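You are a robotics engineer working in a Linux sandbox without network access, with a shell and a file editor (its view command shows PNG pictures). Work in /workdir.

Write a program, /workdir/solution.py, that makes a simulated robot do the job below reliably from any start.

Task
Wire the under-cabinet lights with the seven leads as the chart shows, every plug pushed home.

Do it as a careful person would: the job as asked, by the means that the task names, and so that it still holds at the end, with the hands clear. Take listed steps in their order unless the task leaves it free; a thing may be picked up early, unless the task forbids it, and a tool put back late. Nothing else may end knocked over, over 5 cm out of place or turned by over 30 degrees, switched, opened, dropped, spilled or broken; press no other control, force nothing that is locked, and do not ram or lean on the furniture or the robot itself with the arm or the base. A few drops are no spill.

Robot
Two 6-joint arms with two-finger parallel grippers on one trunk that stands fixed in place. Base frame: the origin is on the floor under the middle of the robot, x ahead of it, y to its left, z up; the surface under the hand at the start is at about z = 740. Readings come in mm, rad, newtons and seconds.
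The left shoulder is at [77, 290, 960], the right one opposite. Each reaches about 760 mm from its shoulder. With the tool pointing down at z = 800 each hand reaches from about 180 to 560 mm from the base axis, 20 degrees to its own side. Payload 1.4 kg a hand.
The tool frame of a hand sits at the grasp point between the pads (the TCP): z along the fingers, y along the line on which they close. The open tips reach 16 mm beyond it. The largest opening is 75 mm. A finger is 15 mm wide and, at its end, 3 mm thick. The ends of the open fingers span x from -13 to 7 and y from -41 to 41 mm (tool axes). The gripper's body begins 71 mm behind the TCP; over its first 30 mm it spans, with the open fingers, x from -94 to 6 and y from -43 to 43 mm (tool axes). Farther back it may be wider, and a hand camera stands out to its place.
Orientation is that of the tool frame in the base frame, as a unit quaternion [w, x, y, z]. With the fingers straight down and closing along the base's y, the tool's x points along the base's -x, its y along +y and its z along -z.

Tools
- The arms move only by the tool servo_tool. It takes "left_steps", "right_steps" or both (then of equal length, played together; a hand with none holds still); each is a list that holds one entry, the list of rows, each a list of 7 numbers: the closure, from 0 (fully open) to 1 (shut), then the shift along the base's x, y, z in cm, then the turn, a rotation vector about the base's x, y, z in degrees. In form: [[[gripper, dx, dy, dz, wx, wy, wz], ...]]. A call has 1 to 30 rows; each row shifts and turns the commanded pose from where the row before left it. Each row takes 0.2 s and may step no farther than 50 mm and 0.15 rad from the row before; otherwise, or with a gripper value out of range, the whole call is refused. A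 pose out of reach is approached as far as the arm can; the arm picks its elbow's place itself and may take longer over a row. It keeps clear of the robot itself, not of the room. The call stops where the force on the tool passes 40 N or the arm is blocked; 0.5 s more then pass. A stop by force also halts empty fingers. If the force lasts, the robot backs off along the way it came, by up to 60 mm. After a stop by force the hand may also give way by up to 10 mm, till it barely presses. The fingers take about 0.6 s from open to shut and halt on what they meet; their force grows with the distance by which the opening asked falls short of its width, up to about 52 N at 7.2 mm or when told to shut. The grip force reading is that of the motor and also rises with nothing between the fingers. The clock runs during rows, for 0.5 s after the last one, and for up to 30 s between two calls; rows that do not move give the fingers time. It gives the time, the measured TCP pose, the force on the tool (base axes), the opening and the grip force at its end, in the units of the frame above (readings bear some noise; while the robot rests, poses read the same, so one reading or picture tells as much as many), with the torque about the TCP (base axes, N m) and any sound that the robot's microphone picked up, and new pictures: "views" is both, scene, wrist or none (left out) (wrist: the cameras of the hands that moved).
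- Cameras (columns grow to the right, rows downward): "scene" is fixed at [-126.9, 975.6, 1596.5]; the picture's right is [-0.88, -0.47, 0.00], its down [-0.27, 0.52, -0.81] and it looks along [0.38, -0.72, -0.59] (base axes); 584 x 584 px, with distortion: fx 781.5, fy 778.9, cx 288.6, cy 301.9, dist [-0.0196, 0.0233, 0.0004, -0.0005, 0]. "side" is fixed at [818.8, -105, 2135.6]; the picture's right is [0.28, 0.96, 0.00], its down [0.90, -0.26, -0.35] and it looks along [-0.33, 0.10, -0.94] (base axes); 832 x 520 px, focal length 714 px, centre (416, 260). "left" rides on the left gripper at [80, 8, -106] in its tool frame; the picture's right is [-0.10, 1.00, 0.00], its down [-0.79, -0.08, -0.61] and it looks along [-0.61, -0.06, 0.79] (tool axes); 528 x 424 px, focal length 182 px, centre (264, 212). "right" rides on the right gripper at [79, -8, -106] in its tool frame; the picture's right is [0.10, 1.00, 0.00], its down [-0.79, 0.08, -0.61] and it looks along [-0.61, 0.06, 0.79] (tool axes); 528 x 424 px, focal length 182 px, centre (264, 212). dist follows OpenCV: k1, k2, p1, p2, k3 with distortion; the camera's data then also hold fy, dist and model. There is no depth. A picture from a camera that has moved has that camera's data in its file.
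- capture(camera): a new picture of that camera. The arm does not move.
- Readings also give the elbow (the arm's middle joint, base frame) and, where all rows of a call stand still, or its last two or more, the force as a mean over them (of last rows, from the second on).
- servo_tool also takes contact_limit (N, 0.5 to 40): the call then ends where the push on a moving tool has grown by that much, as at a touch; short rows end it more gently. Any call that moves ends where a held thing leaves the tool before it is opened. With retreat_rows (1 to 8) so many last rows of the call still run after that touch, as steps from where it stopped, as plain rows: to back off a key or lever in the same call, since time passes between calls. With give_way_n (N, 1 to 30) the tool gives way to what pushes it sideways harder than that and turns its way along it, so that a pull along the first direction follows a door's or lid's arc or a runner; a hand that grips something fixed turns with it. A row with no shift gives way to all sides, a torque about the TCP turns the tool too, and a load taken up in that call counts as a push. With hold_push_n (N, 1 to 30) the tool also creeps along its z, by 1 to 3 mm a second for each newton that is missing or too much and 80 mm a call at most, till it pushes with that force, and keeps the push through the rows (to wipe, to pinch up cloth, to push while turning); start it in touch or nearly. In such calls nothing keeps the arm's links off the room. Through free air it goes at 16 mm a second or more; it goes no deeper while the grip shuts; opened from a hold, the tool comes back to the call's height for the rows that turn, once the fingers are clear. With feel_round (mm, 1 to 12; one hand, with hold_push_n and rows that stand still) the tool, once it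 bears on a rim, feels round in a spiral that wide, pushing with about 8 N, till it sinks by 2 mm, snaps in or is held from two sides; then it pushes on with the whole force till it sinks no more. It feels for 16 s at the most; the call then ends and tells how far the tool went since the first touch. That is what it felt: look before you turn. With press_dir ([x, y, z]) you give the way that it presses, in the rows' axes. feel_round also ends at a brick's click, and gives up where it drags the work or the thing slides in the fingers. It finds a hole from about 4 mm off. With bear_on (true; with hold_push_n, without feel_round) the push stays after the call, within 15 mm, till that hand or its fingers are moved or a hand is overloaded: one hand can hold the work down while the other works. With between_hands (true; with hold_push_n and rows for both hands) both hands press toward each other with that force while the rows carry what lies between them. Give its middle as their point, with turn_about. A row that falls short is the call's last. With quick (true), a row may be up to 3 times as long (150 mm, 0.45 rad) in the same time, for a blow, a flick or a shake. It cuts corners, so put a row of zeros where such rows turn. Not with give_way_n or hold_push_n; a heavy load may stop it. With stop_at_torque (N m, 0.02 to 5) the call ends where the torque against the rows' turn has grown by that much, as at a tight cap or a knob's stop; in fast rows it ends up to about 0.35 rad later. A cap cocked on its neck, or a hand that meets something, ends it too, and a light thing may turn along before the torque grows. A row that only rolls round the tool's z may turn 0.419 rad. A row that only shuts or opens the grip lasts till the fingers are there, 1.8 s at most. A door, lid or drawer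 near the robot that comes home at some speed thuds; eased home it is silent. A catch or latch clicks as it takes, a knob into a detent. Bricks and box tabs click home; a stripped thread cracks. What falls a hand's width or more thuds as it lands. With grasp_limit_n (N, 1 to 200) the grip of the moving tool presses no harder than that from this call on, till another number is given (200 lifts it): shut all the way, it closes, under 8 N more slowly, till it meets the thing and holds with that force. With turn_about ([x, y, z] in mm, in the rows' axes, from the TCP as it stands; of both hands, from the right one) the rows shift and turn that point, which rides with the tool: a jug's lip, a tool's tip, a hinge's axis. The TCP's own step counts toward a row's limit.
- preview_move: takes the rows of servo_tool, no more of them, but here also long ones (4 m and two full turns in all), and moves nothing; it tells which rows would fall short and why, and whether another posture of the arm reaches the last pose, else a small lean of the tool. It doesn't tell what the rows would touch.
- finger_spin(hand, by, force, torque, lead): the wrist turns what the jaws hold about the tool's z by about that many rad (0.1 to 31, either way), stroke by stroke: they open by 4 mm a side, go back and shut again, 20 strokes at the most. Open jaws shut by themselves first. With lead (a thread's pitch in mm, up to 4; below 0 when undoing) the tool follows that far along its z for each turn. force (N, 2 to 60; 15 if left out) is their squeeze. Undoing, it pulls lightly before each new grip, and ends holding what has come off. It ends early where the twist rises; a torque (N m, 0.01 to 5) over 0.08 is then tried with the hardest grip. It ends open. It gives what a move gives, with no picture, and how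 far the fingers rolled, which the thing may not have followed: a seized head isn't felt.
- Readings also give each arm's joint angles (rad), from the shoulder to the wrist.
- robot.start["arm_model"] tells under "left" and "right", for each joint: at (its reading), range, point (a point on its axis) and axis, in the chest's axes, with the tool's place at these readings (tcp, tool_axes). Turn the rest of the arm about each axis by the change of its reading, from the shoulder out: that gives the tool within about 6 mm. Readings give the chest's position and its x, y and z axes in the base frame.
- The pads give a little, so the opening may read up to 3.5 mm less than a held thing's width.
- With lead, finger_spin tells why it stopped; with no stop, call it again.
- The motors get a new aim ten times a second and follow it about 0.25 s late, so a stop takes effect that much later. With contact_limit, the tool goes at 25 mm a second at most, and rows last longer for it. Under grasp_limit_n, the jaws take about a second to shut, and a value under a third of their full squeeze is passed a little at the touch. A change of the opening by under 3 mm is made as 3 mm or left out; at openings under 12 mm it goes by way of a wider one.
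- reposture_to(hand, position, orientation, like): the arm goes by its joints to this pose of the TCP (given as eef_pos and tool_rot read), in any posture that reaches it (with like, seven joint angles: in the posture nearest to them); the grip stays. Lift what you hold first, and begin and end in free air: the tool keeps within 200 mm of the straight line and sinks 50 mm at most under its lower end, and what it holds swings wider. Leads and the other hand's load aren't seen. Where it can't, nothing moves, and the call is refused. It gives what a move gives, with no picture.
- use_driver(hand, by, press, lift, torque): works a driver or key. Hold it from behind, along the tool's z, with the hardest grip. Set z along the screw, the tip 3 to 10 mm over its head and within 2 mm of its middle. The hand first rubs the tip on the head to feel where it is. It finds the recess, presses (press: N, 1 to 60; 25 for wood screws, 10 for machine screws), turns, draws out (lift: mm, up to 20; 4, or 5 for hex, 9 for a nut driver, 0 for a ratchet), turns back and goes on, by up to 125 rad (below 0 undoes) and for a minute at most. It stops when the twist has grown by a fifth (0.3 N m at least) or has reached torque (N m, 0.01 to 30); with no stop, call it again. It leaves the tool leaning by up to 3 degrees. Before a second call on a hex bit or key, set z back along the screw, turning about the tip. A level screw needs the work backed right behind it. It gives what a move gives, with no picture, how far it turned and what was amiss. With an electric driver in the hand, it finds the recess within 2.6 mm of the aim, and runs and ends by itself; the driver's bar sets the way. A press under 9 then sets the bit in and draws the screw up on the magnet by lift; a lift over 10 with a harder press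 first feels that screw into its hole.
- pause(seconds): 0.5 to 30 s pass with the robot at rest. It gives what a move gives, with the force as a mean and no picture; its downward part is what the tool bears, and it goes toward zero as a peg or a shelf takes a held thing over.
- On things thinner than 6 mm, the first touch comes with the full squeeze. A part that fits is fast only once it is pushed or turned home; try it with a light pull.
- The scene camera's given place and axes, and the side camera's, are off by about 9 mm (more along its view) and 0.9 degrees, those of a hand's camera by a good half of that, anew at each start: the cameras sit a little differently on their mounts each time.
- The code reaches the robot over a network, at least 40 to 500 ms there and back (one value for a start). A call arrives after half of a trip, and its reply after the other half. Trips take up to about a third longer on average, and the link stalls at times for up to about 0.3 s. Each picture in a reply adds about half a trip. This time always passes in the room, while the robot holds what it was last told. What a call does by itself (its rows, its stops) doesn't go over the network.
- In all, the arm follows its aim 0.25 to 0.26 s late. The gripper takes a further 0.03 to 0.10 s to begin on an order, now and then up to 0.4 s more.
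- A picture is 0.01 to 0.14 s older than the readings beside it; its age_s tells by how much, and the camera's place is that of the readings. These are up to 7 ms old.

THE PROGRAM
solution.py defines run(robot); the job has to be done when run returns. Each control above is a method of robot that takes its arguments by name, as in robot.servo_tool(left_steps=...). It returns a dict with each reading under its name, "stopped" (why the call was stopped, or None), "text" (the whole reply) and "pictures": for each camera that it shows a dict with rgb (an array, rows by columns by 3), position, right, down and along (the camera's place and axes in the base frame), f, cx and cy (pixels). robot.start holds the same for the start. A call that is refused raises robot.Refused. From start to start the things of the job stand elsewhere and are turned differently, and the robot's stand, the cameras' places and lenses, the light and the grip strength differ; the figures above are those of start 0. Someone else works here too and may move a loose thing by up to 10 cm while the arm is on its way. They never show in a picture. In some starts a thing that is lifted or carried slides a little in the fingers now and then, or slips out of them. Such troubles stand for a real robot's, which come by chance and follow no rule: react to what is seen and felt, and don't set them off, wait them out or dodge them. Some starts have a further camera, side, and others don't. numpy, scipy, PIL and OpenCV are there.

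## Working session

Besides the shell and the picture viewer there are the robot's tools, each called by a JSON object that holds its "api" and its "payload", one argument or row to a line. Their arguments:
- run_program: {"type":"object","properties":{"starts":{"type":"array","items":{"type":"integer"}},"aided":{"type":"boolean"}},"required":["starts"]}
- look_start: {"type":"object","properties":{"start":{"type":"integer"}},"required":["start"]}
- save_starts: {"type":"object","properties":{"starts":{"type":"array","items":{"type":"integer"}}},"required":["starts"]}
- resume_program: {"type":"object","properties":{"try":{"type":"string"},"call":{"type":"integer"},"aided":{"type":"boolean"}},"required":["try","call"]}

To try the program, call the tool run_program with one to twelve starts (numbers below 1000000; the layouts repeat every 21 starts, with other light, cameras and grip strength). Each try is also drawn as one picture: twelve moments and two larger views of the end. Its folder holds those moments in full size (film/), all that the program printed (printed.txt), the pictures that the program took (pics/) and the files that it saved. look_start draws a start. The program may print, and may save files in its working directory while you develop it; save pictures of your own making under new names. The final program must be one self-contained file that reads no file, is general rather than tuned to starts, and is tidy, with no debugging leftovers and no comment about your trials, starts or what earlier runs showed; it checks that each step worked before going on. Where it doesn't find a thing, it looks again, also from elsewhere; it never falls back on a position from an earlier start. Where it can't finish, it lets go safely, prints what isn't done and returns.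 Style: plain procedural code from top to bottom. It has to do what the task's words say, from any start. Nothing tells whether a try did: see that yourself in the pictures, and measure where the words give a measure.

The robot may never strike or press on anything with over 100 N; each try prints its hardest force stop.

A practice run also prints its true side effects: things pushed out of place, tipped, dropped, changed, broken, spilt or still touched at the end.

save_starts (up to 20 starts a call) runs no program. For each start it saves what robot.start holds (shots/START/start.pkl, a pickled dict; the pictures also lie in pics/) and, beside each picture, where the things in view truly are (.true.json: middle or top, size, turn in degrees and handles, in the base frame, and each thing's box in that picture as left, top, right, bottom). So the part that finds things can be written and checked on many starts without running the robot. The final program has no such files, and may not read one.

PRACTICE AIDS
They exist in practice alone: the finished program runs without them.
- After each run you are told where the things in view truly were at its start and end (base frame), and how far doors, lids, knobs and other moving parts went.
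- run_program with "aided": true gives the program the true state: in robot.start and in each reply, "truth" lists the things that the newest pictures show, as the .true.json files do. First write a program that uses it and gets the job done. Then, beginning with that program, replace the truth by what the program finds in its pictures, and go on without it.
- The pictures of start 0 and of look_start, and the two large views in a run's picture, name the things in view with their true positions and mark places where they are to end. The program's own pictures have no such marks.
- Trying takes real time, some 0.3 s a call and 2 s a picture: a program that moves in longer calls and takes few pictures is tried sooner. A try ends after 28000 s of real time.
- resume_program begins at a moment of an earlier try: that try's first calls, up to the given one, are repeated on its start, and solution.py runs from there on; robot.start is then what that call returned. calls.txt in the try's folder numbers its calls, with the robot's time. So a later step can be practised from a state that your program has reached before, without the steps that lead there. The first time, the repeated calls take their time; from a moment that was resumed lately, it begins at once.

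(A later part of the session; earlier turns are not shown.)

```bash
cd /workdir; cat src/e_handling.py
```

```text
# ---------------------------------------------------------------- looking over the table

def find_batten(robot):
    """Looks at the batten from several poses, which also tells how each arm's readings err."""
    views = {hand: [] for hand in HANDS}
    poses = [(380, 130, 900, 0, 10), (330, 300, 900, 0, -5), (400, 400, 860, 15, 25), (400, 200, 850, -20, 35),
             (330, 330, 930, -30, 0), (360, 160, 880, -10, 15), (380, 260, 860, 20, 20), (300, 200, 900, 0, 20)]
    for x, y, z, yaw, tilt in poses * 2:
        reply = play(robot, {hand: [hand_pose([x, SIDE[hand] * y, z], SIDE[hand] * yaw, tilt)] for hand in HANDS},
                     pictures=True)
        for hand in HANDS:
            views[hand].append(view_from(robot, hand, reply))
            (place_view if ARM[hand]["sightings"] else first_sighting)(views[hand][-1])
        if all(len(ARM[hand]["sightings"]) >= 5 for hand in HANDS):
            if all([measure_fingertips(hand, views[hand]) for hand in HANDS]):
                return True
    return False


def viewpoint(hand, place, tilt):
    """A fingertip pose that puts the camera at or near this place, with this tilt or as little more as it takes."""
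    inward = unit(np.r_[(from_base(hand, [60, 300 * SIDE[hand], 0]) - place)[:2], 0])
    for back in range(0, 200, 25):
        for more in range(0, 11 - tilt, 10):
            target = hand_pose([0, 0, 0], 0, tilt + more)
            target[:3, 3] = place + back * inward - (target @ inverse(ARM[hand]["tips"]))[:3, 3]
            if reading_for(hand, target)[2]:
                return target
    return parking(hand)


def survey(robot, turn):
    """Pictures of the whole table from both hands; each turn takes them from slightly other places.
    In free air it also shows how far the hands' aims have strayed from where they come to rest."""
    middle = from_base("left", [400, 0, 740])[1]
    rows = {"left": np.linspace(460, middle + 10, 7), "right": np.linspace(middle - 10, -555, 7)}
    stray = np.random.default_rng(turn).uniform(-15, 15, (7, 2))
    order = range(7)
    if sum(abs(tips(hand)[1, 3] - rows[hand][0]) - abs(tips(hand)[1, 3] - rows[hand][-1]) for hand in HANDS) > 0:
        order = reversed(order)
    views, lags = [], []
    for hand in HANDS:
        set_gap(hand, 13)
    for index in order:
        x, tilt = ((-125, -10), (-225, -20), (-140, 0))[(index + turn) % 3]
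        places = {hand: np.r_[stray[index] + [x, rows[hand][index]], 220] for hand in HANDS}
        reply = travel(robot, {hand: viewpoint(hand, places[hand], tilt) for hand in HANDS}, pictures=True)
        lags = [] if reply["stopped"] else lags + [[offset(ARM[hand]["tool"], ARM[hand]["aim"]) for hand in HANDS]]
        views += [look(robot, hand, reply) for hand in HANDS]
    for hand, lag in zip(HANDS, np.median(lags, 0) if len(lags) > 2 else ()):
        ARM[hand]["aim"] = nudged(ARM[hand]["aim"], lag)
    return [view for view in views if not view["doubtful"]]


# ---------------------------------------------------------------- taking a plug up and laying it down

ON_TABLE = np.diag(np.r_[2, 2, 0.5, 0.03, 0.02, 0.07] ** 2)
TOP_EDGES = ((-11.0, 6.2), (10.6, 6.6))
FAILED_GRIPS = []


def failures_at(plug):
    """How often grips have lately failed at this plug's place."""
    return sum(grip["weight"] for grip in FAILED_GRIPS if np.linalg.norm(grip["place"] - plug["pose"][:3, 3]) < 15)


def note_failure(at, weight=1.0):
    FAILED_GRIPS.append({"place": at[:3, 3], "weight": weight})


def grip_pose(plug, grip):
    """Where the fingertips go to take this plug."""
    unrolled = pose(plug[:3, 3], heading_axes(yaw_of(plug[:3, 0]), np.degrees(np.arcsin(plug[2, 0]))))
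    return unrolled @ hand_pose([grip["shift"], 0, grip["height"] - BODY[2]], grip["flip"], grip["tilt"])


def holds_plug(hand, on_edge=True):
    """Whether the opening is that of a plug; one that its twisted cable has rolled on to an edge is wider."""
    return 11.5 < ARM[hand]["gap"] < (19.8 if on_edge else 14.6)


def let_go(robot, hand, gap=26):
    """Opens the fingers where they are and lifts them clear."""
    set_gap(hand, gap)
    play(robot, {hand: [ARM[hand]["tool"]]}, rest=1)
    now = tips(hand)
    move(robot, hand, shifted(now @ pose([0, 0, -12]), z=max(25, CLEAR_HEIGHT - 10 - now[2, 3])))


def hover(robot, hand, target, gap, **options):
    """Brings the open hand above this pose, and the other one out of its way."""
    other = HANDS[hand == "left"]
    set_gap(hand, gap)
    return travel(robot, {hand: shifted(target, z=32), other: parking(other)}, **options)


def close_at(robot, hand, target):
    """Goes down to this pose and shuts the fingers there; tells whether it has, or something was in the way."""
    move(robot, hand, shifted(target, z=16))
    if settle(robot, hand, shifted(target, z=13), 2.0) > 7:
        return False
    play(robot, {hand: [nudged(ARM[hand]["aim"], offset(target, tips(hand)))]}, pace=8)
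    if settle(robot, hand, target, 1.2) > 7:
        return False
    set_gap(hand, 0)
    play(robot, {hand: [ARM[hand]["aim"]]}, rest=2)
    return True


def take_up(robot, hand, plug, grip):
    """Grips a lying plug and notes its pose in the fingertips' frame; tells whether it is held. A grip that is
    too wide may hold a cable as well, so it counts only at the second go and with nothing seen near by."""
    on_edge = grip["room"] > 2 and failures_at(plug) > 0.5
    reply = hover(robot, hand, grip_pose(plug["pose"], grip), grip["gap"], pictures=True)
    for source in (reply, None):
        lying, share = fit_plug([look(robot, hand, source)], plug["pose"], ON_TABLE, plug["colour"], (4, 3, 2, 2))
        if share > 0.3:
            break
    if not (reply["arrived"] and share > 0.3 and close_at(robot, hand, grip_pose(lying, grip))
            and holds_plug(hand, on_edge)):
        let_go(robot, hand, max(grip["gap"], ARM[hand]["gap"] + 6))
        return False
    held = inverse(tips(hand)) @ lying
    axis = unit(held[:3, 0] * [1, 0, 1])
    across = np.array([0, np.sign(held[1, 1]), 0])
    ARM[hand]["held"] = pose(held[:3, 3] * [1, 0, 1], np.c_[axis, across, np.cross(axis, across)])
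    return True


def hand_for(hand, plug):
    """Where the fingertips are when the plug that they hold is at this pose."""
    return plug @ inverse(ARM[hand]["held"])


def lay_down(robot, hand, place):
    """Lays the held plug on the table at this pose, coming in pin first so that its cable trails."""
    target = hand_for(hand, place)
    if travel(robot, {hand: shifted(target, *(-30 * place[:2, 0]), 30)}, 60, pace=25)["arrived"]:
        move(robot, hand, shifted(target, z=8), shifted(target, z=-1), pace=15)


def within_reach(hand, place, yaw, tilt):
    """The fingertips at this place, with this tilt or as little more as it takes; None if none reaches it."""
    poses = (hand_pose(place, yaw, more) for more in np.arange(tilt, 91, 10))
    return next((target for target in poses if reading_for(hand, target)[2]), None)


def laying_path(hand, colour, tilt, landing, goal):
    """Fingertip poses that let a hanging lead down with its free plug at the landing, and then go on toward the goal."""
    high, x, y = CABLE_LENGTH[colour] + 95, landing[0] + 50, landing[1]
    stages = [((x, y, high), 45), ((x, y, high - 55), 35), ((x - 30, y, high - 150), 15),
              ((x - 30, (y + goal[1]) / 2, 180), 0), (((x - 30 + goal[0]) / 2, goal[1], 120), -15)]
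    path = [within_reach(hand, place, 0, tilt + more) for place, more in stages]
    return None if any(stage is None for stage in path) else path


def lift_out(robot, hand, path):
    """Lifts the held lead till it hangs free of all others, and lays it out anew on top of them.
    Where it catches on the way up, it is let down again."""
    now = tips(hand)
    yaw, tilt = yaw_and_tilt(hand, now)
    rise = [within_reach(hand, (-130, now[1, 3], z), part * yaw, tilt + more)
            for z, part, more in ((200, 0.6, 10), (310, 0.3, 25), (path[0][2, 3], 0, 45))]
    rise = [shifted(now, z=65)] + [stage for stage in rise if stage is not None]
    if not (move(robot, hand, *rise, pace=24, contact_limit=22)["arrived"]
            and move(robot, hand, path[0], pace=24, rest=3)["arrived"]):
        travel(robot, {hand: shifted(now, z=65)}, pace=20)
        return False
    return move(robot, hand, *path[1:], pace=18)["arrived"]


def fit_held_plug(view, fingers, held):
    """The plug's pose in the fingertips' frame as this view shows it. It may have slid or swivelled between
    the pads, which shows in the rear and front edges of its top face."""
    lift, pitch = (part.reshape(-1, 1) for part in np.meshgrid(np.arange(-4, 4.1, 0.2), np.arange(-24, 24.1, 0.5)))
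    cos, sin, edges, steps = np.cos(np.radians(pitch)), np.sin(np.radians(pitch)), [], []
    for x, z in TOP_EDGES:
        points = np.stack(np.broadcast_arrays(x * cos - z * sin, [-4, -3, -2, 2, 3, 4], x * sin + z * cos + lift), -1)
        edges.append(project(view["camera"], carry_points(fingers @ held, points)))
        before, after = (sample(view["image"], edges[-1] + [0, way], cv2.INTER_CUBIC).mean(1) for way in (-0.5, 0.5))
        steps.append(np.log((np.maximum(after, 0) + 10) / (np.maximum(before, 0) + 10)))
    rear, front = (edge.mean(1) for edge in edges)
    shows = (front[:, 1] > rear[:, 1] + 2.5) & (on_level(view["camera"], front + [0, 3], 0.0)[:, 0] < 0)
    score = np.log((np.maximum(-steps[0].mean(1), 0) + 0.04) * (np.linalg.norm(steps[1], axis=1) * shows + 0.07))
    best = np.argmax(score - 0.25 * np.log((1 + (lift / 0.8) ** 2) * (1 + (pitch / 2.5) ** 2))[:, 0])
    return held @ pose([0, 0, lift[best, 0]], heading_axes(0, pitch[best, 0]))


def check_hold(robot, hand, socket):
    """Looks at the held plug against the bare table and notes how it lies in the fingers now.
    Tells whether it can be pushed home like that."""
    targets = [hand_for(hand, pose([x, SOCKETS[socket], z], heading_axes(0, pitch)))
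               for x, z, pitch in ((-130, 56, -30), (-160, 52, -25), (-180, 48, -18), (-180, 44, -10))]
    target = next((target for target in targets if reading_for(hand, target)[2]), targets[-1])
    reply = travel(robot, {hand: target}, 60, pace=25, pictures=True)
    if not reply["arrived"] or not holds_plug(hand):
        return False
    view = look(robot, hand, reply)
    ARM[hand]["held"] = fit_held_plug(view, tips(hand), ARM[hand]["held"])
    home = hand_for(hand, pose([SEATED_X, SOCKETS[socket], SOCKET_Z]))
    return 24 < yaw_and_tilt(hand, home)[1] < 53 and reading_for(hand, home)[2]


# ---------------------------------------------------------------- pushing a plug home

STIFFNESS = np.array([80, 80, 80, 10, 10, 10.0])
# Where the pin is aimed, in turn: aside of the socket's middle and above it.
AIMS = [(0, 1.3), (0, 1.3), (0, 3.2), (0, 1.3), (2.2, 1.3), (-2.2, 1.3), (0, 1.3), (0, -1.2), (0, 4.8)]
# How the pin's end nears that aim (along, above): level, or from above, past a cable that may stand in the way.
APPROACHES = [[(-56, 5), (-42, 0), (-24, 0), (-16, 0), (-10, 0), (-4, 0), (6, 0)],
              [(-56, 26), (-42, 24), (-22, 24), (-12, 22), (-9, 10), (-6, 1), (-3, 0), (6, 0)]]
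# The push (N) that sets the pin in, and the one that follows the snap.
FIRST_PUSH, LAST_PUSH = 14, 23
# The pushes that are to bring the snap: with the first grip, and with each new one.
PUSHES = [(17, 21, 23), (22, 26), (26, 29), (29, 31)]
# The hand's tilt for handling a plug, and for pushing hard.
USUAL_TILT, PUSHING_TILT = 35, 50
MISSES = Counter()


def press(robot, hand, target, forces):
    """Pushes along x with each force in turn (N). The joints are soft, so each is told to go beyond its
    place by just as much as it yields under that force: the hand then neither tips nor climbs."""
    angles = reading_for(hand, target)[1]
    axes, points, tool = chain(hand, angles)
    yielding = np.cross(axes, carry_points(tool, [7.4, 0, 13.5]) + [0, 0, 4] - points)[:, 0] / 1000 / STIFFNESS
    return play(robot, {hand: [chain(hand, angles + force * yielding)[2] for force in forces]}, pace=45)


def swell(force):
    """Forces that rise to this one, stay about it for a moment and fall off again."""
    rise = list(np.linspace(0, force, int(np.ceil(abs(force) / 3.9)) + 1))
    return rise[1:] + [0.92 * force, force] + rise[-2::-1]


def pin_end(hand, colour, socket):
    """Where the end of the held plug's pin is, from the middle of the socket's mouth."""
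    return carry_points(tips(hand) @ ARM[hand]["held"], [PIN_END[colour], 0, 0]) - [0, SOCKETS[socket], SOCKET_Z]


def pin_is_in(hand, colour, socket):
    depth, *aside = pin_end(hand, colour, socket)
    return holds_plug(hand) and (ARM[hand]["snapped"] or (depth > -2.5 and np.linalg.norm(aside) < 6))


def start_pin(robot, hand, colour, socket, mouth):
    """Sets the pin into the mouth of the socket; tells whether the socket holds it against a light pull."""
    stages = [shifted(mouth, x, 0, z) for x, z in APPROACHES[MISSES[socket] % len(APPROACHES)]]
    reply = move(robot, hand, *stages[:2], pace=12, pictures=True)
    look(robot, hand, reply, ARM[hand]["held"])
    if not (reply["arrived"] and holds_plug(hand)):
        return False
    move(robot, hand, stages[2], pace=6)
    if not creep(robot, hand, stages[3:], pace=3.0):
        return False
    depth, *aside = offset(tips(hand), mouth)[:3]
    if np.linalg.norm(aside) > 3.5 and depth < 0:
        return False
    press(robot, hand, shifted(mouth, 2), swell(FIRST_PUSH) + [-2.5, -2.5])
    return pin_is_in(hand, colour, socket)


def stays_in(robot, hand, home):
    """Tries the plug with a light pull."""
    before = tips(hand)[0, 3]
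    press(robot, hand, home, [-2, -4, -4, -4])
    firm = holds_plug(hand) and tips(hand)[0, 3] > before - 5
    press(robot, hand, home, [0])
    return firm


def grip_anew(robot, hand, socket, tilt):
    """Takes a plug that stands in its socket by its rear, with this tilt. That rids it of any slant that makes it
    bind, and the fingers can't meet the unit before it is home. Gives the fingertips' pose when it is."""
    plug = pose([SEATED_X - 3.5, SOCKETS[socket], SOCKET_Z])
    stages = [grip_pose(plug, {"shift": -6, "height": 4, "flip": 0, "tilt": part})
              for part in np.linspace(yaw_and_tilt(hand, tips(hand))[1], tilt, 6)]
    stages = stages[:1] + [stage for stage in stages[1:] if reading_for(hand, stage)[2]]
    set_gap(hand, ARM[hand]["gap"] + 9)
    play(robot, {hand: [ARM[hand]["aim"]]}, rest=1)
    move(robot, hand, *stages)
    settle(robot, hand, stages[-1], 1.0, 3)
    set_gap(hand, 0)
    play(robot, {hand: [ARM[hand]["aim"]]}, rest=2)
    ARM[hand]["held"] = inverse(tips(hand)) @ plug
    return shifted(tips(hand), 3.5)


def push_home(robot, hand, colour, socket, home):
    """Pushes harder and harder till the plug snaps in, and once more, since the snap comes just short of the end.
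    The hardest pushes wait till it has been set in afresh, as a cable may be caught before it.
    Tells whether it is in and holds."""
    for count, forces in enumerate(PUSHES[:2 + MISSES[socket] // 2]):
        if count:
            if not (stays_in(robot, hand, home) and pin_is_in(hand, colour, socket)):
                return False
            home = grip_anew(robot, hand, socket, PUSHING_TILT)
        for force in forces:
            if not ARM[hand]["snapped"] and pin_is_in(hand, colour, socket):
                press(robot, hand, home, swell(force))
        if ARM[hand]["snapped"] or not pin_is_in(hand, colour, socket):
            break
    if not (ARM[hand]["snapped"] and holds_plug(hand)):
        return False
    press(robot, hand, home, swell(LAST_PUSH))
    return stays_in(robot, hand, home)


def pull_out(robot, hand, colour, socket):
    """Draws the held plug back from its socket; tells whether it is clear of it and still held."""
    ARM[hand]["snapped"] = False
    if pin_is_in(hand, colour, socket) and yaw_and_tilt(hand, tips(hand))[1] > PUSHING_TILT - 4:
        grip_anew(robot, hand, socket, USUAL_TILT)
    for force in (14, 20):
        if pin_is_in(hand, colour, socket):
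            press(robot, hand, shifted(tips(hand), -17), swell(-force))
    if pin_is_in(hand, colour, socket) or not holds_plug(hand):
        return False
    move(robot, hand, shifted(tips(hand), -25, 0, 20))
    return True


def plug_in(robot, hand, colour, socket):
    """Takes the held plug to its socket and pushes it home; where it doesn't go home, it is drawn out again.
    Tells whether the plug is left in the socket."""
    for _ in range(3):
        if not check_hold(robot, hand, socket):
            return False
        (aside, above), ARM[hand]["snapped"] = AIMS[MISSES[socket] % len(AIMS)], False
        mouth = hand_for(hand, pose([-PIN_END[colour], SOCKETS[socket] + aside, SOCKET_Z + above]))
        entered = start_pin(robot, hand, colour, socket, mouth)
        if entered and push_home(robot, hand, colour, socket, shifted(mouth, PIN_END[colour] + SEATED_X)):
            return True
        MISSES[socket] += 1
        if not pull_out(robot, hand, colour, socket):
            return entered or holds_plug(hand)
    return False


def take_back(robot, hand, plug, grip):
    """Draws out a plug that stands in its socket short of home; tells whether it is out and held.
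    One that doesn't come out is pushed on instead."""
    socket, target = plug["socket"], grip_pose(plug["pose"], grip)
    reply = hover(robot, hand, target, grip["gap"], pictures=True)
    look(robot, hand, reply)
    if reply["arrived"] and close_at(robot, hand, target) and holds_plug(hand):
        ARM[hand]["held"] = inverse(tips(hand)) @ plug["pose"]
        if pull_out(robot, hand, plug["colour"], socket):
            note_failure(plug["pose"], 0.6)
            plug.update(pose=pose([-85, SOCKETS[socket], BODY[2]]), socket=None)
            MISSES[socket] += 1
            del TAKEN[socket]
            return True
        if holds_plug(hand):
            press(robot, hand, grip_anew(robot, hand, socket, PUSHING_TILT), swell(PUSHES[1][-1]))
    let_go(robot, hand)
    return False
```

```bash
cd /workdir; cat src/f_plan.py
```

```text
# ---------------------------------------------------------------- how to take a plug, and where to lay it

TILTS = (USUAL_TILT, 40, 30, 45)
LEAST_ROOM = -2.5
DETOURS = Counter()


def cable_points(path):
    return np.linspace(path[:-1], path[1:], 3, endpoint=False).reshape(-1, 3)


def obstacles(leads, plugs):
    """Balls (x, y, z, radius) that stand for these leads' cables and these plugs, seated ones with a margin."""
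    balls, along = [np.zeros((0, 4))], np.arange(-22, 23, 2.0)
    for points in [cable_points(lead["path"]) for lead in leads if lead["path"] is not None]:
        balls.append(np.c_[points, np.full(len(points), 2.0)])
    for plug in plugs:
        radii = np.where(np.abs(along) < 8, 7.5, 3.5) + 4 * bool(plug["socket"])
        balls.append(np.c_[carry_points(plug["pose"], np.outer(along, [1, 0, 0])), radii])
    return np.vstack(balls)


def without(things, *these):
    return [thing for thing in things if not any(thing is this for this in these)]


def clearance(balls, place):
    """How free the table is round this place, from 0 to 45; plugs and raised cables count from farther off."""
    apart = np.linalg.norm(balls[:, :2] - place[:2], axis=1)
    return np.min(np.where(balls[:, 2] + balls[:, 3] > 9, apart, 25 + apart), initial=45)


def room_for(plug, grip, balls):
    """By how much the fingers miss what lies round the plug (mm; below 0 where they'd meet or pinch it)."""
    target = grip_pose(plug, grip)
    along, across, up = ((balls[:, :3] - target[:3, 3]) @ heading_axes(yaw_of(plug[:3, 0]) + grip["flip"])).T
    radius, above = balls[:, 3], np.maximum(up, 0)
    behind = -along - 2 - above * np.tan(np.radians(grip["tilt"]))
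    ahead = along - 6 - above * np.tan(np.radians(48 - grip["tilt"]))
    beside = np.abs(across) - grip["gap"] / 2 - 3 - 0.3 * above
    return np.min(np.max([behind, ahead, beside, -up], 0) - radius, initial=4.0)


def best_grip(plug, balls, tilt, flip=0, shifts=(-5, -7, -3)):
    """The grip at this tilt that leaves the fingers most room. It lies toward the plug's rear,
    since the fingers would otherwise meet the unit before the plug is home."""
    balls = balls[np.linalg.norm(balls[:, :2] - plug[:2, 3], axis=1) < 70]
    grips = [{"tilt": tilt, "flip": flip, "shift": shift, "height": height, "gap": gap}
             for shift in shifts for height in (3, 6.5) for gap in (27, 21)]
    for grip in grips:
        grip["room"] = room_for(plug, grip, balls)
        grip["worth"] = grip["room"] - 0.4 * abs(grip["shift"] - shifts[0]) - 0.45 * (grip["height"] - 3) \
            - 0.15 * (27 - grip["gap"])
    return max(grips, key=lambda grip: grip["worth"])


def direct_way(plug, socket, balls):
    """A hand and a grip with which a plug at this pose goes straight to the socket; None if there is none."""
    for hand in sorted(HANDS, key=lambda hand: SIDE[hand] * (from_base(hand, [500, 0, 740])[1] - SOCKETS[socket])):
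        for tilt in TILTS:
            if reading_for(hand, hand_pose([0, SOCKETS[socket], SOCKET_Z - 4], 0, tilt))[2]:
                grip = best_grip(plug, balls, tilt)
                if grip["room"] > LEAST_ROOM and reachable(hand, grip_pose(plug, grip)):
                    return hand, grip
    return None


def any_ways(plug, balls):
    """All hands and grips that take a plug at this pose, the best first."""
    ways = []
    for tilt, flip in ((35, 0), (20, 0), (0, 0), (0, 180), (20, 180), (35, 180)):
        grip = best_grip(plug, balls, tilt, flip, (-2, 2, -6, 6))
        ways += [(hand, grip) for hand in HANDS if grip["room"] > LEAST_ROOM and reachable(hand, grip_pose(plug, grip))]
    return sorted(ways, key=lambda way: -min(way[1]["room"], 1))


def handy(place, socket, spread):
    """Whether a plug goes straight to the socket from here, even if it lies turned by this much."""
    return all(direct_way(place @ pose(axes=heading_axes(turn)), socket, np.zeros((0, 4))) for turn in (spread, -spread))


def resting_place(job, ways, balls):
    """One of these ways, and a free place where it can lay the plug down, to go to its socket from there.
    A plug that its cable keeps turning away is laid turned the other way."""
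    plug, partner, aim, places = job["plug"], job["partner"], SOCKETS[job["socket"]], []
    against = -np.sign(yaw_of(plug["pose"][:3, 0])) * 25 * (DETOURS[job["socket"]] % 3)
    for x in (-85, -110, -135, -160):
        for y in np.arange(min(plug["pose"][1, 3], aim) - 100, max(plug["pose"][1, 3], aim) + 100, 20):
            for yaw in (0, 25, -25, 50, -50):
                place = pose([x, y, BODY[2]], heading_axes(yaw))
                if not job["tethered"] or span(place, partner["pose"]) < CABLE_LENGTH[plug["colour"]] - 60:
                    cost = 0.02 * abs(y - aim) + 0.02 * abs(x + 110) + 0.06 * abs(yaw - against)
                    places.append((cost - 0.5 * clearance(balls, place[:3, 3]), place))
    for _, place in sorted(places, key=lambda entry: entry[0]):
        way = next((way for way in ways if reachable(way[0], grip_pose(place, way[1]))), None)
        if way and handy(place, job["socket"], 20):
            return way, place
    return None, None


def landing_for(job, way, goal, balls):
    """Where to let down the free plug of a lead that is carried to this goal, and the hand's path for that."""
    aim, options = SOCKETS[job["other socket"]], []
    for x in (-115, -140, -165):
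        for aside in np.r_[30:151:15, -30:-151:-15]:
            landing = pose([x, goal[1] + aside, BODY[2]], heading_axes(np.sign(aside) * 45))
            cost = 0.04 * abs(landing[1, 3] - aim) + 0.15 * abs(abs(aside) - 70) - 0.05 * x
            cost -= clearance(balls, landing[:3, 3])
            options.append((cost + 25 * (aside * (aim - SOCKETS[job["socket"]]) < 0), landing))
    options.sort(key=lambda option: option[0])
    for choosy in (True, False):
        for _, landing in options[:12] if choosy else options:
            path = laying_path(way[0], job["plug"]["colour"], way[1]["tilt"], landing[:2, 3], goal)
            if path and (not choosy or handy(landing, job["other socket"], 15)):
                return landing, path
    return None, None


def siding_for(hand, colour, tilt, balls):
    """A free place beyond the last socket on this hand's side, where a lead is out of the way of all joins.
    Gives the poses for its two plugs and the hand's path, or None."""
    first = 450 if hand == "left" else -500
    for beyond in (0, 30, 60):
        for near, far in ((0, 75), (75, 0)):
            place = pose([-100, first + SIDE[hand] * (beyond + near), BODY[2]])
            turned = heading_axes(SIDE[hand] * 0.6 * (far - near))
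            landing = pose([-115, first + SIDE[hand] * (beyond + far), BODY[2]], turned)
            if min(clearance(balls, at[:3, 3]) for at in (place, landing)) > 40:
                path = laying_path(hand, colour, tilt, landing[:2, 3], place[:2, 3])
                if path and reachable(hand, hand_pose(place[:3, 3], 0, tilt)):
                    return place, landing, path
    return None


# ---------------------------------------------------------------- what to do next

def under_loop(join, plug):
    """How likely it is that the loop of this join, once it is made, lies on this plug."""
    left, right, (x, y, _) = SOCKETS[join[1]], SOCKETS[join[2]], plug["pose"][:3, 3]
    depth = 38 + (CABLE_LENGTH[join[0]] - 0.6 * (left - right)) / 2.1
    return ramp(y, right - 40, right - 10) * ramp(-y, -left - 40, -left - 10) * ramp(x, -depth - 50, -depth - 10)


def lies_ready(scene, lead, partner, socket, other):
    """Whether one plug of this lead gets to the socket without dragging the other or passing it, which would
    coil the cable, and without hooking a finished lead."""
    finished = [done for done in scene["leads"] if all(plug["socket"] for plug in done["plugs"])]
    if lead["path"] is None or (partner["pose"][1, 3] - SOCKETS[socket]) * np.sign(SOCKETS[other] - SOCKETS[socket]) < 0:
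        return False
    own, loops = obstacles([lead], lead["plugs"]), obstacles(finished, [])
    apart = np.min(np.linalg.norm(own[::2, None, :2] - loops[None, ::2, :2], axis=2), initial=np.inf)
    slack = CABLE_LENGTH[lead["colour"]] - span(partner["pose"], pose([SEATED_X, SOCKETS[socket], SOCKET_Z]))
    return apart > 6 and slack > 130


def half_done():
    """For each join with one plug in: the socket that has it and the one that waits."""
    return [(first, second) for join in JOINS for first, second in (join[1:], join[:0:-1])
            if first in TAKEN and second not in TAKEN]


def finishing_jobs(scene):
    """The free plugs of leads whose other plug is in, as far as the cables between them can be told for sure."""
    jobs, waiting = [], dict(half_done())
    for lead in scene["leads"]:
        sure = lead["margin"] > 8 and (lead["cost"] < 80 or scene["complete"][lead["colour"]])
        for plug, partner in (lead["plugs"], lead["plugs"][::-1]):
            if sure and partner["socket"] in waiting:
                jobs.append({"plug": plug, "partner": partner, "lead": lead, "socket": waiting[partner["socket"]],
                             "tethered": True, "lift": False, "burden": 0.0})
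    return jobs


def mending_jobs(scene):
    """The plugs that are in their sockets but short of home."""
    jobs = []
    for lead in scene["leads"]:
        for plug, partner in (lead["plugs"], lead["plugs"][::-1]):
            if plug["socket"] in scene["short"]:
                plug["pose"] = shifted(plug["pose"], -scene["short"][plug["socket"]])
                jobs.append({"plug": plug, "partner": partner, "lead": lead, "socket": plug["socket"],
                             "tethered": bool(partner["socket"]), "lift": False, "burden": 0.0})
    return jobs


def loose_leads(scene):
    """The leads with no plug in, from left to right; a plug whose partner doesn't show stands for a lead."""
    leads = [lead for lead in scene["leads"] if not any(plug["socket"] for plug in lead["plugs"])]
    single = without(scene["plugs"], *[plug for lead in scene["leads"] for plug in lead["plugs"]])
    leads += [{"colour": plug["colour"], "plugs": [plug, plug], "path": None} for plug in single if not plug["socket"]]
    return sorted(leads, key=lambda lead: -sum(plug["pose"][1, 3] for plug in lead["plugs"]))


def opening_jobs(scene, colour):
    """The plugs of this colour that could begin a join. Leads go to the joins in the order in which they lie."""
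    jobs, loose = [], loose_leads(scene)
    joins = [join for join in JOINS if join[0] == colour and join[1] not in TAKEN]
    made = [join for join in JOINS if join[1] in TAKEN]
    leads = [lead for lead in loose if lead["colour"] == colour]
    for rank, lead in enumerate(leads if joins else ()):
        plugs = sorted(lead["plugs"], key=lambda plug: -plug["pose"][1, 3])
        ways = {join: SOCKETS[join[1]] + SOCKETS[join[2]] - sum(plug["pose"][1, 3] for plug in plugs) for join in joins}
        join = joins[rank] if len(leads) == len(joins) else min(joins, key=lambda join: abs(ways[join]))
        cover = [(max(under_loop(join, plug) for plug in other["plugs"]), other) for other in without(loose, lead)]
        burial = sum(share * (2.5 if other["colour"] == "black" else 5) for share, other in cover)
        for end, side in ((0, 0), (1, 1), (0, 1), (1, 0)):
            plug, partner, socket, other = plugs[end], plugs[1 - end], join[1 + side], join[2 - side]
            lift = end != side or not lies_ready(scene, lead, partner, socket, other)
            burden = burial + 3 * (lead["path"] is None) + 0.6 * lift + 0.3 * (end != side)
            burden += 0.4 * ((ways[join] > 0) == bool(side)) + 1.0 * (not handy(plug["pose"], socket, 0))
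            burden += 1.5 * max([under_loop(done, plug) for done in made], default=0)
            jobs.append({"plug": plug, "partner": partner, "lead": lead, "socket": socket, "other socket": other,
                         "tethered": False, "lift": lift, "burden": burden,
                         "buries": [other for share, other in cover if share > 0.4]})
    return jobs


def ranked(scene, jobs):
    """These jobs, the most promising first."""
    for job in jobs:
        job["balls"] = obstacles(scene["leads"], without(scene["plugs"], job["plug"])) - [0, 0, 0, scene["brushing"]]
        job["others"] = obstacles(without(scene["leads"], job["lead"]), without(scene["plugs"], job["plug"], job["partner"]))
        room = best_grip(job["plug"]["pose"], job["balls"], USUAL_TILT)["room"]
        job["burden"] += 2 * ramp(-room, -2, 2) + 2 * failures_at(job["plug"])
    return sorted(jobs, key=lambda job: job["burden"])


def open_jobs(scene):
    """What could be done now. Plugs that are short of home come first, a lead that is begun is finished
    before the next, and the leads that a join would bury are set aside before it."""
    jobs = ranked(scene, mending_jobs(scene))
    if half_done():
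        return jobs + ranked(scene, finishing_jobs(scene))
    for job in ranked(scene, [job for colour in COLOURS for job in opening_jobs(scene, colour)]):
        jobs += ranked(scene, [{"plug": plug, "partner": partner, "lead": lead, "socket": None, "burden": 0.0}
                               for lead in job["buries"] if DETOURS["aside"] < 5
                               for plug, partner in (lead["plugs"], lead["plugs"][::-1])])
        jobs.append(job)
    return jobs


def set_aside(robot, job):
    """Lays a lead beyond the end of the batten; False if there is no way to begin."""
    plug = job["plug"]
    for hand, grip in sorted(any_ways(plug["pose"], job["balls"]), key=lambda way: SIDE[way[0]] * plug["pose"][1, 3] < 0):
        siding = not grip["flip"] and siding_for(hand, plug["colour"], grip["tilt"], job["others"])
        if siding:
            if take_up(robot, hand, plug, grip):
                DETOURS["aside"] += 1
                if lift_out(robot, hand, siding[2]):
                    plug["pose"], job["partner"]["pose"] = siding[:2]
                if holds_plug(hand):
                    lay_down(robot, hand, plug["pose"])
                let_go(robot, hand)
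            else:
                note_failure(plug["pose"])
            return True
    return False


def work_on(robot, job):
    """Plugs one plug in, or brings it to where that can be done; False if there is no way to begin."""
    plug, socket = job["plug"], job["socket"]
    if failures_at(plug) > 1.4:
        return False
    if socket is None:
        return set_aside(robot, job)
    way, place = direct_way(plug["pose"], socket, job["balls"]), None
    if way is None and not plug["socket"]:
        way, place = resting_place(job, any_ways(plug["pose"], job["balls"]), job["others" if job["lift"] else "balls"])
    if way is None:
        return False
    hand, grip = way
    if not (take_back if plug["socket"] else take_up)(robot, hand, plug, grip):
        note_failure(plug["pose"])
        return True
    if job["lift"] and not grip["flip"]:
        landing, path = landing_for(job, way, (-85, SOCKETS[socket]) if place is None else place[:2, 3], job["others"])
        if path and lift_out(robot, hand, path):
            job["partner"]["pose"] = landing
            job["balls"] = np.vstack([job["others"], obstacles([], [job["partner"]])])
        elif path:
            note_failure(plug["pose"], 2.5)
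            place = plug["pose"]
    if place is None and plug_in(robot, hand, plug["colour"], socket):
        TAKEN[socket] = plug["colour"]
        plug.update(seated_plug(socket))
    elif holds_plug(hand):
        if place is None:
            place = resting_place(job, [way], job["balls"])[1]
        else:
            DETOURS[socket] += 1
        plug["pose"] = plug["pose"] if place is None else place
        lay_down(robot, hand, plug["pose"])
    let_go(robot, hand)
    return True


def cable_grips(scene, plug):
    """Places near its free end to take this plug's cable, the best first, and what lies about apart from it."""
    whole, seated = CABLE_LENGTH[plug["colour"]], bool(plug["socket"])
    first, last = (int(length / STRIDE) for length in ((whole - 150, whole - 45) if seated else (18, 150)))
    path = path_to(search_cable(cable_costs(scene["volume"], plug["colour"]), plug["pose"], last + 1), 0)
    balls = obstacles(scene["leads"], without(scene["plugs"], plug))
    own = np.linalg.norm(balls[:, None, :2] - cable_points(path)[:, :2], axis=2).min(1) < 3.5
    balls, grips = balls[~own | (balls[:, 3] > 2)], []
    for index in range(first, last + 1):
        heading = yaw_of((path[index + 1] - path[index - 1]) * (1 if seated else -1))
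        spot, free = {"pose": pose(path[index], heading_axes(heading))}, abs(whole * seated - index * STRIDE)
        for tilt, flip in ((15, 0), (0, 0), (0, 180), (15, 180)) if path[index, 0] > TABLE_EDGE + 10 else ():
            grip = {"tilt": tilt, "flip": flip, "shift": 0, "height": 5, "gap": 20, "free": free, "heading": heading}
            grip["worth"] = room_for(spot["pose"], grip, balls) - 0.03 * free - 0.01 * flip - 4 * failures_at(spot) \
                - 0.1 * path[index, 2]
            grips += [dict(grip, hand=hand, target=grip_pose(spot["pose"], grip)) for hand in HANDS]
    return sorted(grips, key=lambda grip: -grip["worth"]), balls


def drawing_path(grip, seat, balls):
    """Fingertip poses that lift a cable and bring it down on the way to the table's edge, so that its free plug
    trails into the open. They don't tug at a plug that is in its seat. None if there are none."""
    hand, target, free = grip["hand"], grip["target"], grip["free"]
    aim = SOCKETS[dict(half_done())[seat]] if seat else target[1, 3]
    yaw, height = yaw_and_tilt(hand, target)[0], min(70 + free, 150)
    for y in sorted(aim + np.arange(-80, 81, 20), key=lambda y: 0.05 * abs(y - aim) - clearance(balls, [-110, y])):
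        places = np.array([(min(target[0, 3], -60), target[1, 3], height), (-110, y, height),
                           (max(-140 - free, -255), y, 14)])
        if seat:
            tail, reach = carry_points(seated_plug(seat)["pose"], TAIL), CABLE_LENGTH[TAKEN[seat]] - free - 25
            places = tail + (places - tail) * np.minimum(1, reach / np.linalg.norm(places - tail, axis=1, keepdims=True))
        for turn in (grip["heading"], grip["heading"] / 2, 0):
            stages = [within_reach(hand, place, yaw - part * turn, 10) for place, part in zip(places, (0, 1, 1))]
            if all(stage is not None and reachable(hand, stage) for stage in stages):
                return stages
    return None


def draw_out(robot, scene, plug, seat):
    """Takes this plug's cable by a free stretch, to bring a plug that can't be seen or gripped into the open.
    A lead with no plug in a seat is set aside if there is room. False if there is no way to begin."""
    grips, balls = cable_grips(scene, plug)
    for grip in grips:
        hand, target = grip["hand"], grip["target"]
        stages = reachable(hand, target) and drawing_path(grip, seat, balls)
        if stages:
            note_failure(target)
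            siding = not seat and siding_for(hand, plug["colour"], 15, balls)
            if hover(robot, hand, target, 20)["arrived"] and close_at(robot, hand, target) and 1 < ARM[hand]["gap"] < 8:
                if siding:
                    lift_out(robot, hand, siding[2] + [hand_pose([-190, siding[0][1, 3], 14], 0, 0)])
                else:
                    move(robot, hand, shifted(target, z=40), *stages, pace=18, contact_limit=22)
            let_go(robot, hand)
            return True
    return False


def do_next_job(robot, scene, idle):
    """Does the most promising job that can be begun, and tells whether there was one. If there was none
    the last time either, a lead is shifted by its cable."""
    for grip in FAILED_GRIPS:
        grip["weight"] *= 0.85
    jobs = open_jobs(scene)
    stuck = [(job["plug"], job["partner"]["socket"]) for job in jobs if not job["plug"]["socket"]]
    stuck += [(seated_plug(seat), seat) for seat, _ in half_done()]
    return any(work_on(robot, job) for job in jobs) or (idle and any(draw_out(robot, scene, *end) for end in stuck))


def wire_up(robot):
    """Looks over the table and does the next job, till all plugs are home or nothing helps any more; gives the
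    sockets whose plugs are. Where a plug newly seems short of home, it looks again first."""
    views, leads, short, idle, most, latest = [], [], set(), False, 0, 0
    for turn in range(100):
        views = views[:14] if idle else []
        views = survey(robot, turn) + views
        scene = read_scene(views, leads)
        leads, confirmed, short = scene["leads"], short >= set(scene["short"]), set(scene["short"])
        home = set(TAKEN) - short
        if len(home) > most:
            most, latest = len(home), turn
        if len(home) == 2 * len(JOINS) or turn > latest + 20:
            break
        if confirmed:
            scene["brushing"] = 4.0 * (turn > latest + 5)
            idle = not do_next_job(robot, scene, idle)
        del scene  # It is large, so it goes before the next one is made.
    return home


def run(robot):
    set_up_arms(robot.start)
    for record in (TAKEN, MISSES, FAILED_GRIPS, DETOURS):
        record.clear()
    if not find_batten(robot):
        print("Not done: the batten with the lights wasn't found; no lead is plugged in.")
        return
    home = wire_up(robot)
    travel(robot, {hand: parking(hand) for hand in HANDS})
    for colour, first, second in JOINS:
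        if first not in home or second not in home:
            print(f"Not done: the {colour} lead from {first} to {second}.")
```

```bash
cd /workdir; cp -r src src_045; cat trace_.py sc.py stub.py ed.py lg.sh fn.sh; ls runs | tr '\n' ' '; df -h /workdir | tail -1
```

```text
"""dev harness: wraps functions of the built module, logs to log.txt, saves scenes and states"""
from dev import *
import functools, traceback
LOG=None; ROB=None; N=[0]; OPT={'limit':99,'base':0}
def log(*a):
    global LOG
    if LOG is None: LOG=open('log.txt','w')
    print(f"[{ROB.n+OPT['base']} {ROB.t:.0f}s]",*a,file=LOG,flush=True)
def r1(x): return np.round(np.asarray(x,float),1).tolist()
def wrapf(name,after=None,before=None):
    f=getattr(S,name)
    def g(*a,**k):
        if before: before(*a,**k)
        r=f(*a,**k)
        if after: after(r,*a,**k)
        return r
    setattr(S,name,g)
def draw_scene(scene,path,views=None):
    vol=scene['volume']; top=(vol*(1-LEVELS/150)[:,None,None,None]).max(0); im=np.clip(top@np.array([[255,255,255],[255,90,0],[0,0,255.]]),0,255)*.7
    im=cv2.resize(im.astype(np.uint8),None,fx=2,fy=2); px=lambda p:np.rint(cells_of(p)*2+.5).astype(np.int32)
    for k,l in enumerate(scene['leads']):
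        col=(90,90,90) if all(p['socket'] for p in l['plugs']) else [(0,255,0),(0,255,255),(255,0,255),(255,255,0),(0,128,255)][k%5]
        if l['path'] is not None: cv2.polylines(im,[px(l['path'])],False,col,1)
        for p in l['plugs']: cv2.circle(im,tuple(px(p['pose'][:3,3]).tolist()),4,col,-1)
    for p in scene['plugs']: cv2.line(im,*map(tuple,px(carry_points(p['pose'],[(0,0,0),(22,0,0)])).tolist()),(0,0,255),2)
    cv2.imwrite(path,im[::-1,::-1][:,40:-40])
def pl(p): return f"{p['socket']}" if p['socket'] else f"({p['pose'][0,3]:.0f},{p['pose'][1,3]:.0f},{p['pose'][2,3]:.0f} {yaw_of(p['pose'][:3,0]):.0f}d{' UP'*bool(p['pose'][2,0]<-.25)} s{p['score']:.2f} t{p['tail']:.2f})"
class Stop(Exception): pass
class Rob(Rec):
    t=0
    def __getattr__(s,k):
        f=getattr(s.r,k)
        def g(**a):
            r=f(**a); s.n+=1; s.last=r; s.t=r.get('t',s.t)
            ex=[l for l in r['text'].split('\n') if not l.startswith(('left','right','chest','t:','stops so','stopped','taken')) and l]
            if r.get('stopped') or ex: log('  !',r.get('stopped') or '',*ex)
            return r
        return g
def truth_near(place):
    if 'truth' not in ROB.last: return ''
    off=(ARM['left']['errors'][:2]+ARM['right']['errors'][:2])/2; off=OPT.get('off',off)
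    T=[(np.array(t['centre'])+np.r_[off,-740],t['yaw']+90,t['tilt']) for t in ROB.last['truth'] if 'plug' in t['name']]
    if not T: return ''
    t=min(T,key=lambda t:np.linalg.norm(t[0]-place)); return f'truth {r1(t[0])} {t[1:]}' if np.linalg.norm(t[0]-place)<40 else ''
def desc(M): return f"{r1(M[:3,3])} ypr {r1(Rotation.from_matrix(M[:3,:3]).as_euler('ZYX',degrees=True)*[1,-1,1])}"
def inhand(held): return f"{r1(held[:3,3])} ang {np.degrees(np.arctan2(held[2,0],-held[0,0])):.1f}"
def install(robot):
    global ROB; ROB=Rob(robot); ROB.last=robot.start
    def b_survey(robot,turn):
        pickle.dump((ARM,dict(TAKEN),list(S.FAILED_GRIPS),OPT.get('leads',())),open(f"state{ROB.n+OPT['base']}.pkl",'wb'))
        if N[0]>=OPT['limit']: raise Stop
    def a_scene(scene,views,earlier):
        N[0]+=1; OPT['leads']=scene['leads']; draw_scene(scene,f'scene{N[0]:02}.png')
        pickle.dump(([{k:(cv2.imencode('.png',np.rint(x).astype(np.uint8))[1] if k=='image' else x) for k,x in v.items() if k in('hand','image','gap','camera')} for v in views[:14]],dict(TAKEN),earlier,{h:{k:x for k,x in ARM[h].items() if k!='sightings'} for h in HANDS}),open(f'scene{N[0]:02}.pkl','wb'))
        log(f'SCENE {N[0]}',''.join(c[:3]+'? ' for c in COLOURS if not scene['complete'][c]),' | '.join(f"{l['colour'][:3]} {pl(l['plugs'][0])}-{pl(l['plugs'][1])} c{l['cost']:.0f} m{min(l['margin'],999):.0f}" for l in scene['leads'] if sum(bool(p['socket']) for p in l['plugs'])==1 or l['cost']>60 or l['margin']<25))
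    def a_survey(r,robot,turn):
        d=[offset(ARM[h]['aim'],OPT['aims'][h])*[1,1,1,57,57,57] for h in HANDS]
        if max(np.linalg.norm(x) for x in d)>5 or turn<2: log('    resynced',r1(d))
    wrapf('travel',lambda r,*a,**k:OPT.update(aims={h:ARM[h]['aim'] for h in HANDS}))
    wrapf('survey',a_survey,before=b_survey); wrapf('read_scene',a_scene)
    def b_work(robot,job): OPT['job']=f"JOB {job['plug']['colour']} {pl(job['plug'])} -> {job['socket'] or 'ASIDE'} b{job['burden']:.1f}"+' lift'*bool(job.get('lift'))
    wrapf('work_on',lambda r,*a:None if r else log('  noway',OPT['job'][4:]),b_work)
    wrapf('take_up',before=lambda *a:log(OPT['job']))
    wrapf('lay_down',before=lambda robot,hand,place:log('  lay',desc(place)))
    wrapf('landing_for',lambda r,*a:log('  landing',r[1] and desc(r[0])))
    wrapf('lift_out',lambda r,*a:None if r else log('  LIFT FAILED'))
    wrapf('draw_out',lambda r,robot,scene,plug,seat:log('JOB draw_out',pl(plug),r))
    wrapf('close_at',lambda r,robot,hand,target:log('    closed',hand,desc(tips(hand)),'gap',ARM[hand]['gap']) if r else log('  IN THE WAY',hand,desc(tips(hand))))
    wrapf('grip_anew',lambda r,robot,hand,socket,tilt:log('  REGRIP',tilt,desc(tips(hand)),ARM[hand]['gap']))
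    wrapf('stays_in',lambda r,*a:None if r else log('  LOOSE'))
    wrapf('still_seated',lambda r,v,socket:None if r else log('  LOST',socket))
    wrapf('place_view',lambda r,v:log('  poor view',v['hand']) if v['doubtful'] else None)
    def a_play(r,robot,paths,*a,**k):
        if r['stopped'] is True: log('  OUT OF REACH',[l for l in r['text'].split('\n') if 'out of reach' in l][0][55:])
        if not r['arrived'] and not r['stopped'] and k.get('pace')!=45: log('  lagging',[r1(offset(ARM[h]['aim'],ARM[h]['tool'])[:3]) for h in paths])
    wrapf('play',a_play)
    def a_held(r,view,fingers,held,colour=None):
        tr=truth_near((fingers@r)[:3,3]); log('    hold',inhand(held),'->',inhand(r),desc(fingers@r),tr)
        pickle.dump(({k:(cv2.imencode('.png',np.rint(x).astype(np.uint8))[1] if k=='image' else x) for k,x in view.items() if k in('hand','image','gap','camera','clear')},fingers,held,colour,tr),open(f"hold{ROB.n+OPT['base']}.pkl",'wb'))
    wrapf('fit_held_plug',a_held)
    wrapf('check_hold',lambda r,*a:None if r else log('  BAD HOLD'))
    def a_fit(r,views,guess,spread,colour,*a):
        if spread is S.ON_TABLE: log('    fit share %.2f'%r[1],'moved',r1(offset(r[0],guess)*[1,1,1,57,57,57]),desc(r[0]),truth_near(r[0][:3,3]))
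    wrapf('fit_plug',a_fit)
    wrapf('take_up',lambda r,robot,hand,plug,grip:log('  take',hand,{k:round(float(v),1) for k,v in grip.items()},'gap',ARM[hand]['gap'],inhand(ARM[hand]['held']) if r else 'FAILED'))
    def b_start(robot,hand,colour,socket,aside): OPT['pin']=(colour,socket)
    def pin(hand):
        colour,socket=OPT['pin']; M=tips(hand)@ARM[hand]['held']; return f"pin {r1(carry_points(M,[PIN_END[colour],0,0])-[0,SOCKETS[socket],SOCKET_Z])} ypr {r1(Rotation.from_matrix(M[:3,:3]).as_euler('ZYX',degrees=True)*[1,-1,1])} gap {ARM[hand]['gap']}"
    def b_press(robot,hand,target,forces):
        if max(forces)==11.5: log('    touch',pin(hand))
    wrapf('press',lambda r,robot,hand,target,forces:log('    press',max(forces),min(forces),pin(hand)))
    wrapf('settle',lambda r,robot,hand,target,within,tries=2:log('    settled %.1f'%r,r1(offset(tips(hand),target)[:3])) if within<1.3 else None)
    wrapf('creep',lambda r,robot,hand,targets,**k:log('    crept',pin(hand),'' if r else 'HELD BACK'))

    def b_back(robot,hand,plug,grip): OPT['pin']=(plug['colour'],plug['socket']); log('JOB TAKE BACK',plug['socket'],hand,desc(plug['pose']),{k:round(float(v),1) for k,v in grip.items()})
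    wrapf('take_back',lambda r,*a:log('  took back',r),b_back)
    wrapf('pull_out',lambda r,*a:log('  pulled out',r))
    wrapf('standing_out',lambda r,v,socket:log('  SHORT',socket,r) if r>1.6 else None)
    wrapf('start_pin',lambda r,*a:None if r else log('  MISSED'),b_start)
    wrapf('plug_in',lambda r,robot,hand,colour,socket:log('  plug_in',socket,'ok' if r else 'FAILED'))
    return ROB
def go(robot,limit=99,state=None):
    OPT['limit']=limit; rob=install(robot); t=time.time()
    try:
        if state:
            OPT['base']=int(state.split('state')[-1][:-4]); a,tk,nd,leads=pickle.load(open(state,'rb')); ARM.update(a); TAKEN.update(tk); S.FAILED_GRIPS.extend(nd); rs=S.read_scene; S.read_scene=lambda v,e:rs(v,e or leads); S.wire_up(rob)
        else: S.run(rob)
    except Stop: pass
    except Exception: log(traceback.format_exc()); print(traceback.format_exc()[-600:])
    print('taken',len(TAKEN),'scenes',N[0],'real %.0f'%(time.time()-t))
"""offline helpers for saved scenes"""
from trace_ import *
def load_scene(path):
    V,tk,earlier,A=pickle.load(open(path,'rb')); ARM.update(A); TAKEN.clear(); TAKEN.update(tk)
    for v in V:
        v['image']=cv2.imdecode(v['image'],1).astype(np.float32); v['clear']=clear_of_gripper(v['hand'],v['gap'])
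    return V,earlier
def brief(scene):
    return ''.join(c[:3]+'? ' for c in COLOURS if not scene['complete'][c])+' | '.join(f"{l['colour'][:3]} {pl(l['plugs'][0])}-{pl(l['plugs'][1])} c{l['cost']:.0f} m{min(l['margin'],999):.0f}" for l in scene['leads'])
import sys; sys.path.insert(0,'/workdir')
import trace_ as T
def run(robot): T.go(robot,limit=45)
def sub(path,old,new):
    path='/workdir/'+path; s=open(path).read(); assert s.count(old)==1,(path,old[:60],s.count(old)); open(path,'w').write(s.replace(old,new))
def between(path,first,last,new):
    path='/workdir/'+path; s=open(path).read(); a=s.index(first); b=len(s) if last is None else s.index(last,a); open(path,'w').write(s[:a]+new+s[b:])
A,B,C,D,E,F=('src/'+n for n in ('a_core.py','b_batten.py','c_motion.py','d_leads.py','e_handling.py','f_plan.py'))
#!/bin/bash
# compact job-level log
grep -v '   hold \|fit share\|press\|settled\|crept\|heard: snap$\|SCENE\|blocked\|closed\|lagging\|!  taken' runs/$1/log.txt | sed -e "s/{'tilt': \([0-9]*\).0, 'flip': \([0-9]*\).0, 'shift': \([-0-9]*\).0, 'height': \([0-9.]*\), 'gap': \([0-9]*\).0, 'room': \([-0-9.]*\), 'worth': [-0-9.]*}/t\1 f\2 s\3 h\4 g\5 r\6/" -e 's/; the commanded pose.*//' -e 's/ s[0-9.]* t[0-9.]*)/)/' -e 's/ [0-9]*s\]/]/' -e 's/ \[[-0-9., ]*\] ang.*//' -e 's/t35 f0 s-5 h3.0 g27 r4.0//' -e 's/ gap 13.[0-9]//' -e 's/, 7.0\] ypr \[\([-0-9]*\).*/ \1d]/' -e 's/plug_in .* ok/OK/' -e 's/take \(.\)[a-z]*/\1/' -e 's/ b[0-9][0-9.]*//' -e 's/landing/land/' | cut -c1-${2:-110} | tr '\n' ' ' | sed -e 's/\[[0-9]*\]   */; /g' -e 's/\[\([0-9]*\)\] JOB/\n\1/g' -e 's/  */ /g'; echo
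f () 
{ 
    awk -v a=$2 -v b=$3 '{n=substr($1,2)+0; if(n>=a&&n<=b)print}' runs/$1/log.txt | sed -e 's/; the commanded pose is now the measured one//' -e 's/(the readings.*measured one//' -e 's/ [0-9]*s\]/]/' -e 's/stopped in row/r/' -e 's/ gap 13.[0-9]//' | cut -c1-${4:-130}
}
002_start0 003_start11 003_start3 003_start7 004_start11 005_start11 006_start11 007_start11 008_start11 009_start11 010_start0 010_start1 010_start10 010_start2 010_start4 010_start5 010_start6 010_start8 011_start11 011_start5 012_start5 013_start0 013_start11 013_start3 013_start5 014_start11 015_start11 016_start11 017_start11 018_start11 019_start11 020_start11 021_start11 021_start5 022_start11 023_start21 023_start22 023_start23 023_start25 024_start22 025_start22 026_start22 027_start22 028_start22 029_start27 029_start28 029_start29 029_start30 029_start31 029_start38 029_start43 029_start46 030_start28 030_start31 030_start33 030_start34 030_start35 030_start36 030_start37 030_start46 031_start34 032_start34 033_start29 033_start30 033_start34 034_start39 034_start40 034_start51 036_start39 037_start42 037_start44 037_start45 037_start47 037_start48 037_start50 037_start59 037_start64 038_start45 039_start67 039_start70 039_start72 039_start73 039_start74 039_start75 039_start76 039_start77 039_start78 039_start79 040_start73 041_start75 041_start76 042_start73 043_start48 043_start73 043_start77 043_start80 043_start81 043_start82 043_start84 043_start85 044_start83 044_start86 044_start87 044_start88 044_start89 044_start90 044_start91 044_start92 044_start93 044_start94 044_start95 044_start96 045_start100 045_start101 045_start102 045_start103 045_start107 045_start110 045_start117 045_start97 045_start98 045_start99 /dev/vda        252G   15G   67G  19% /
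```

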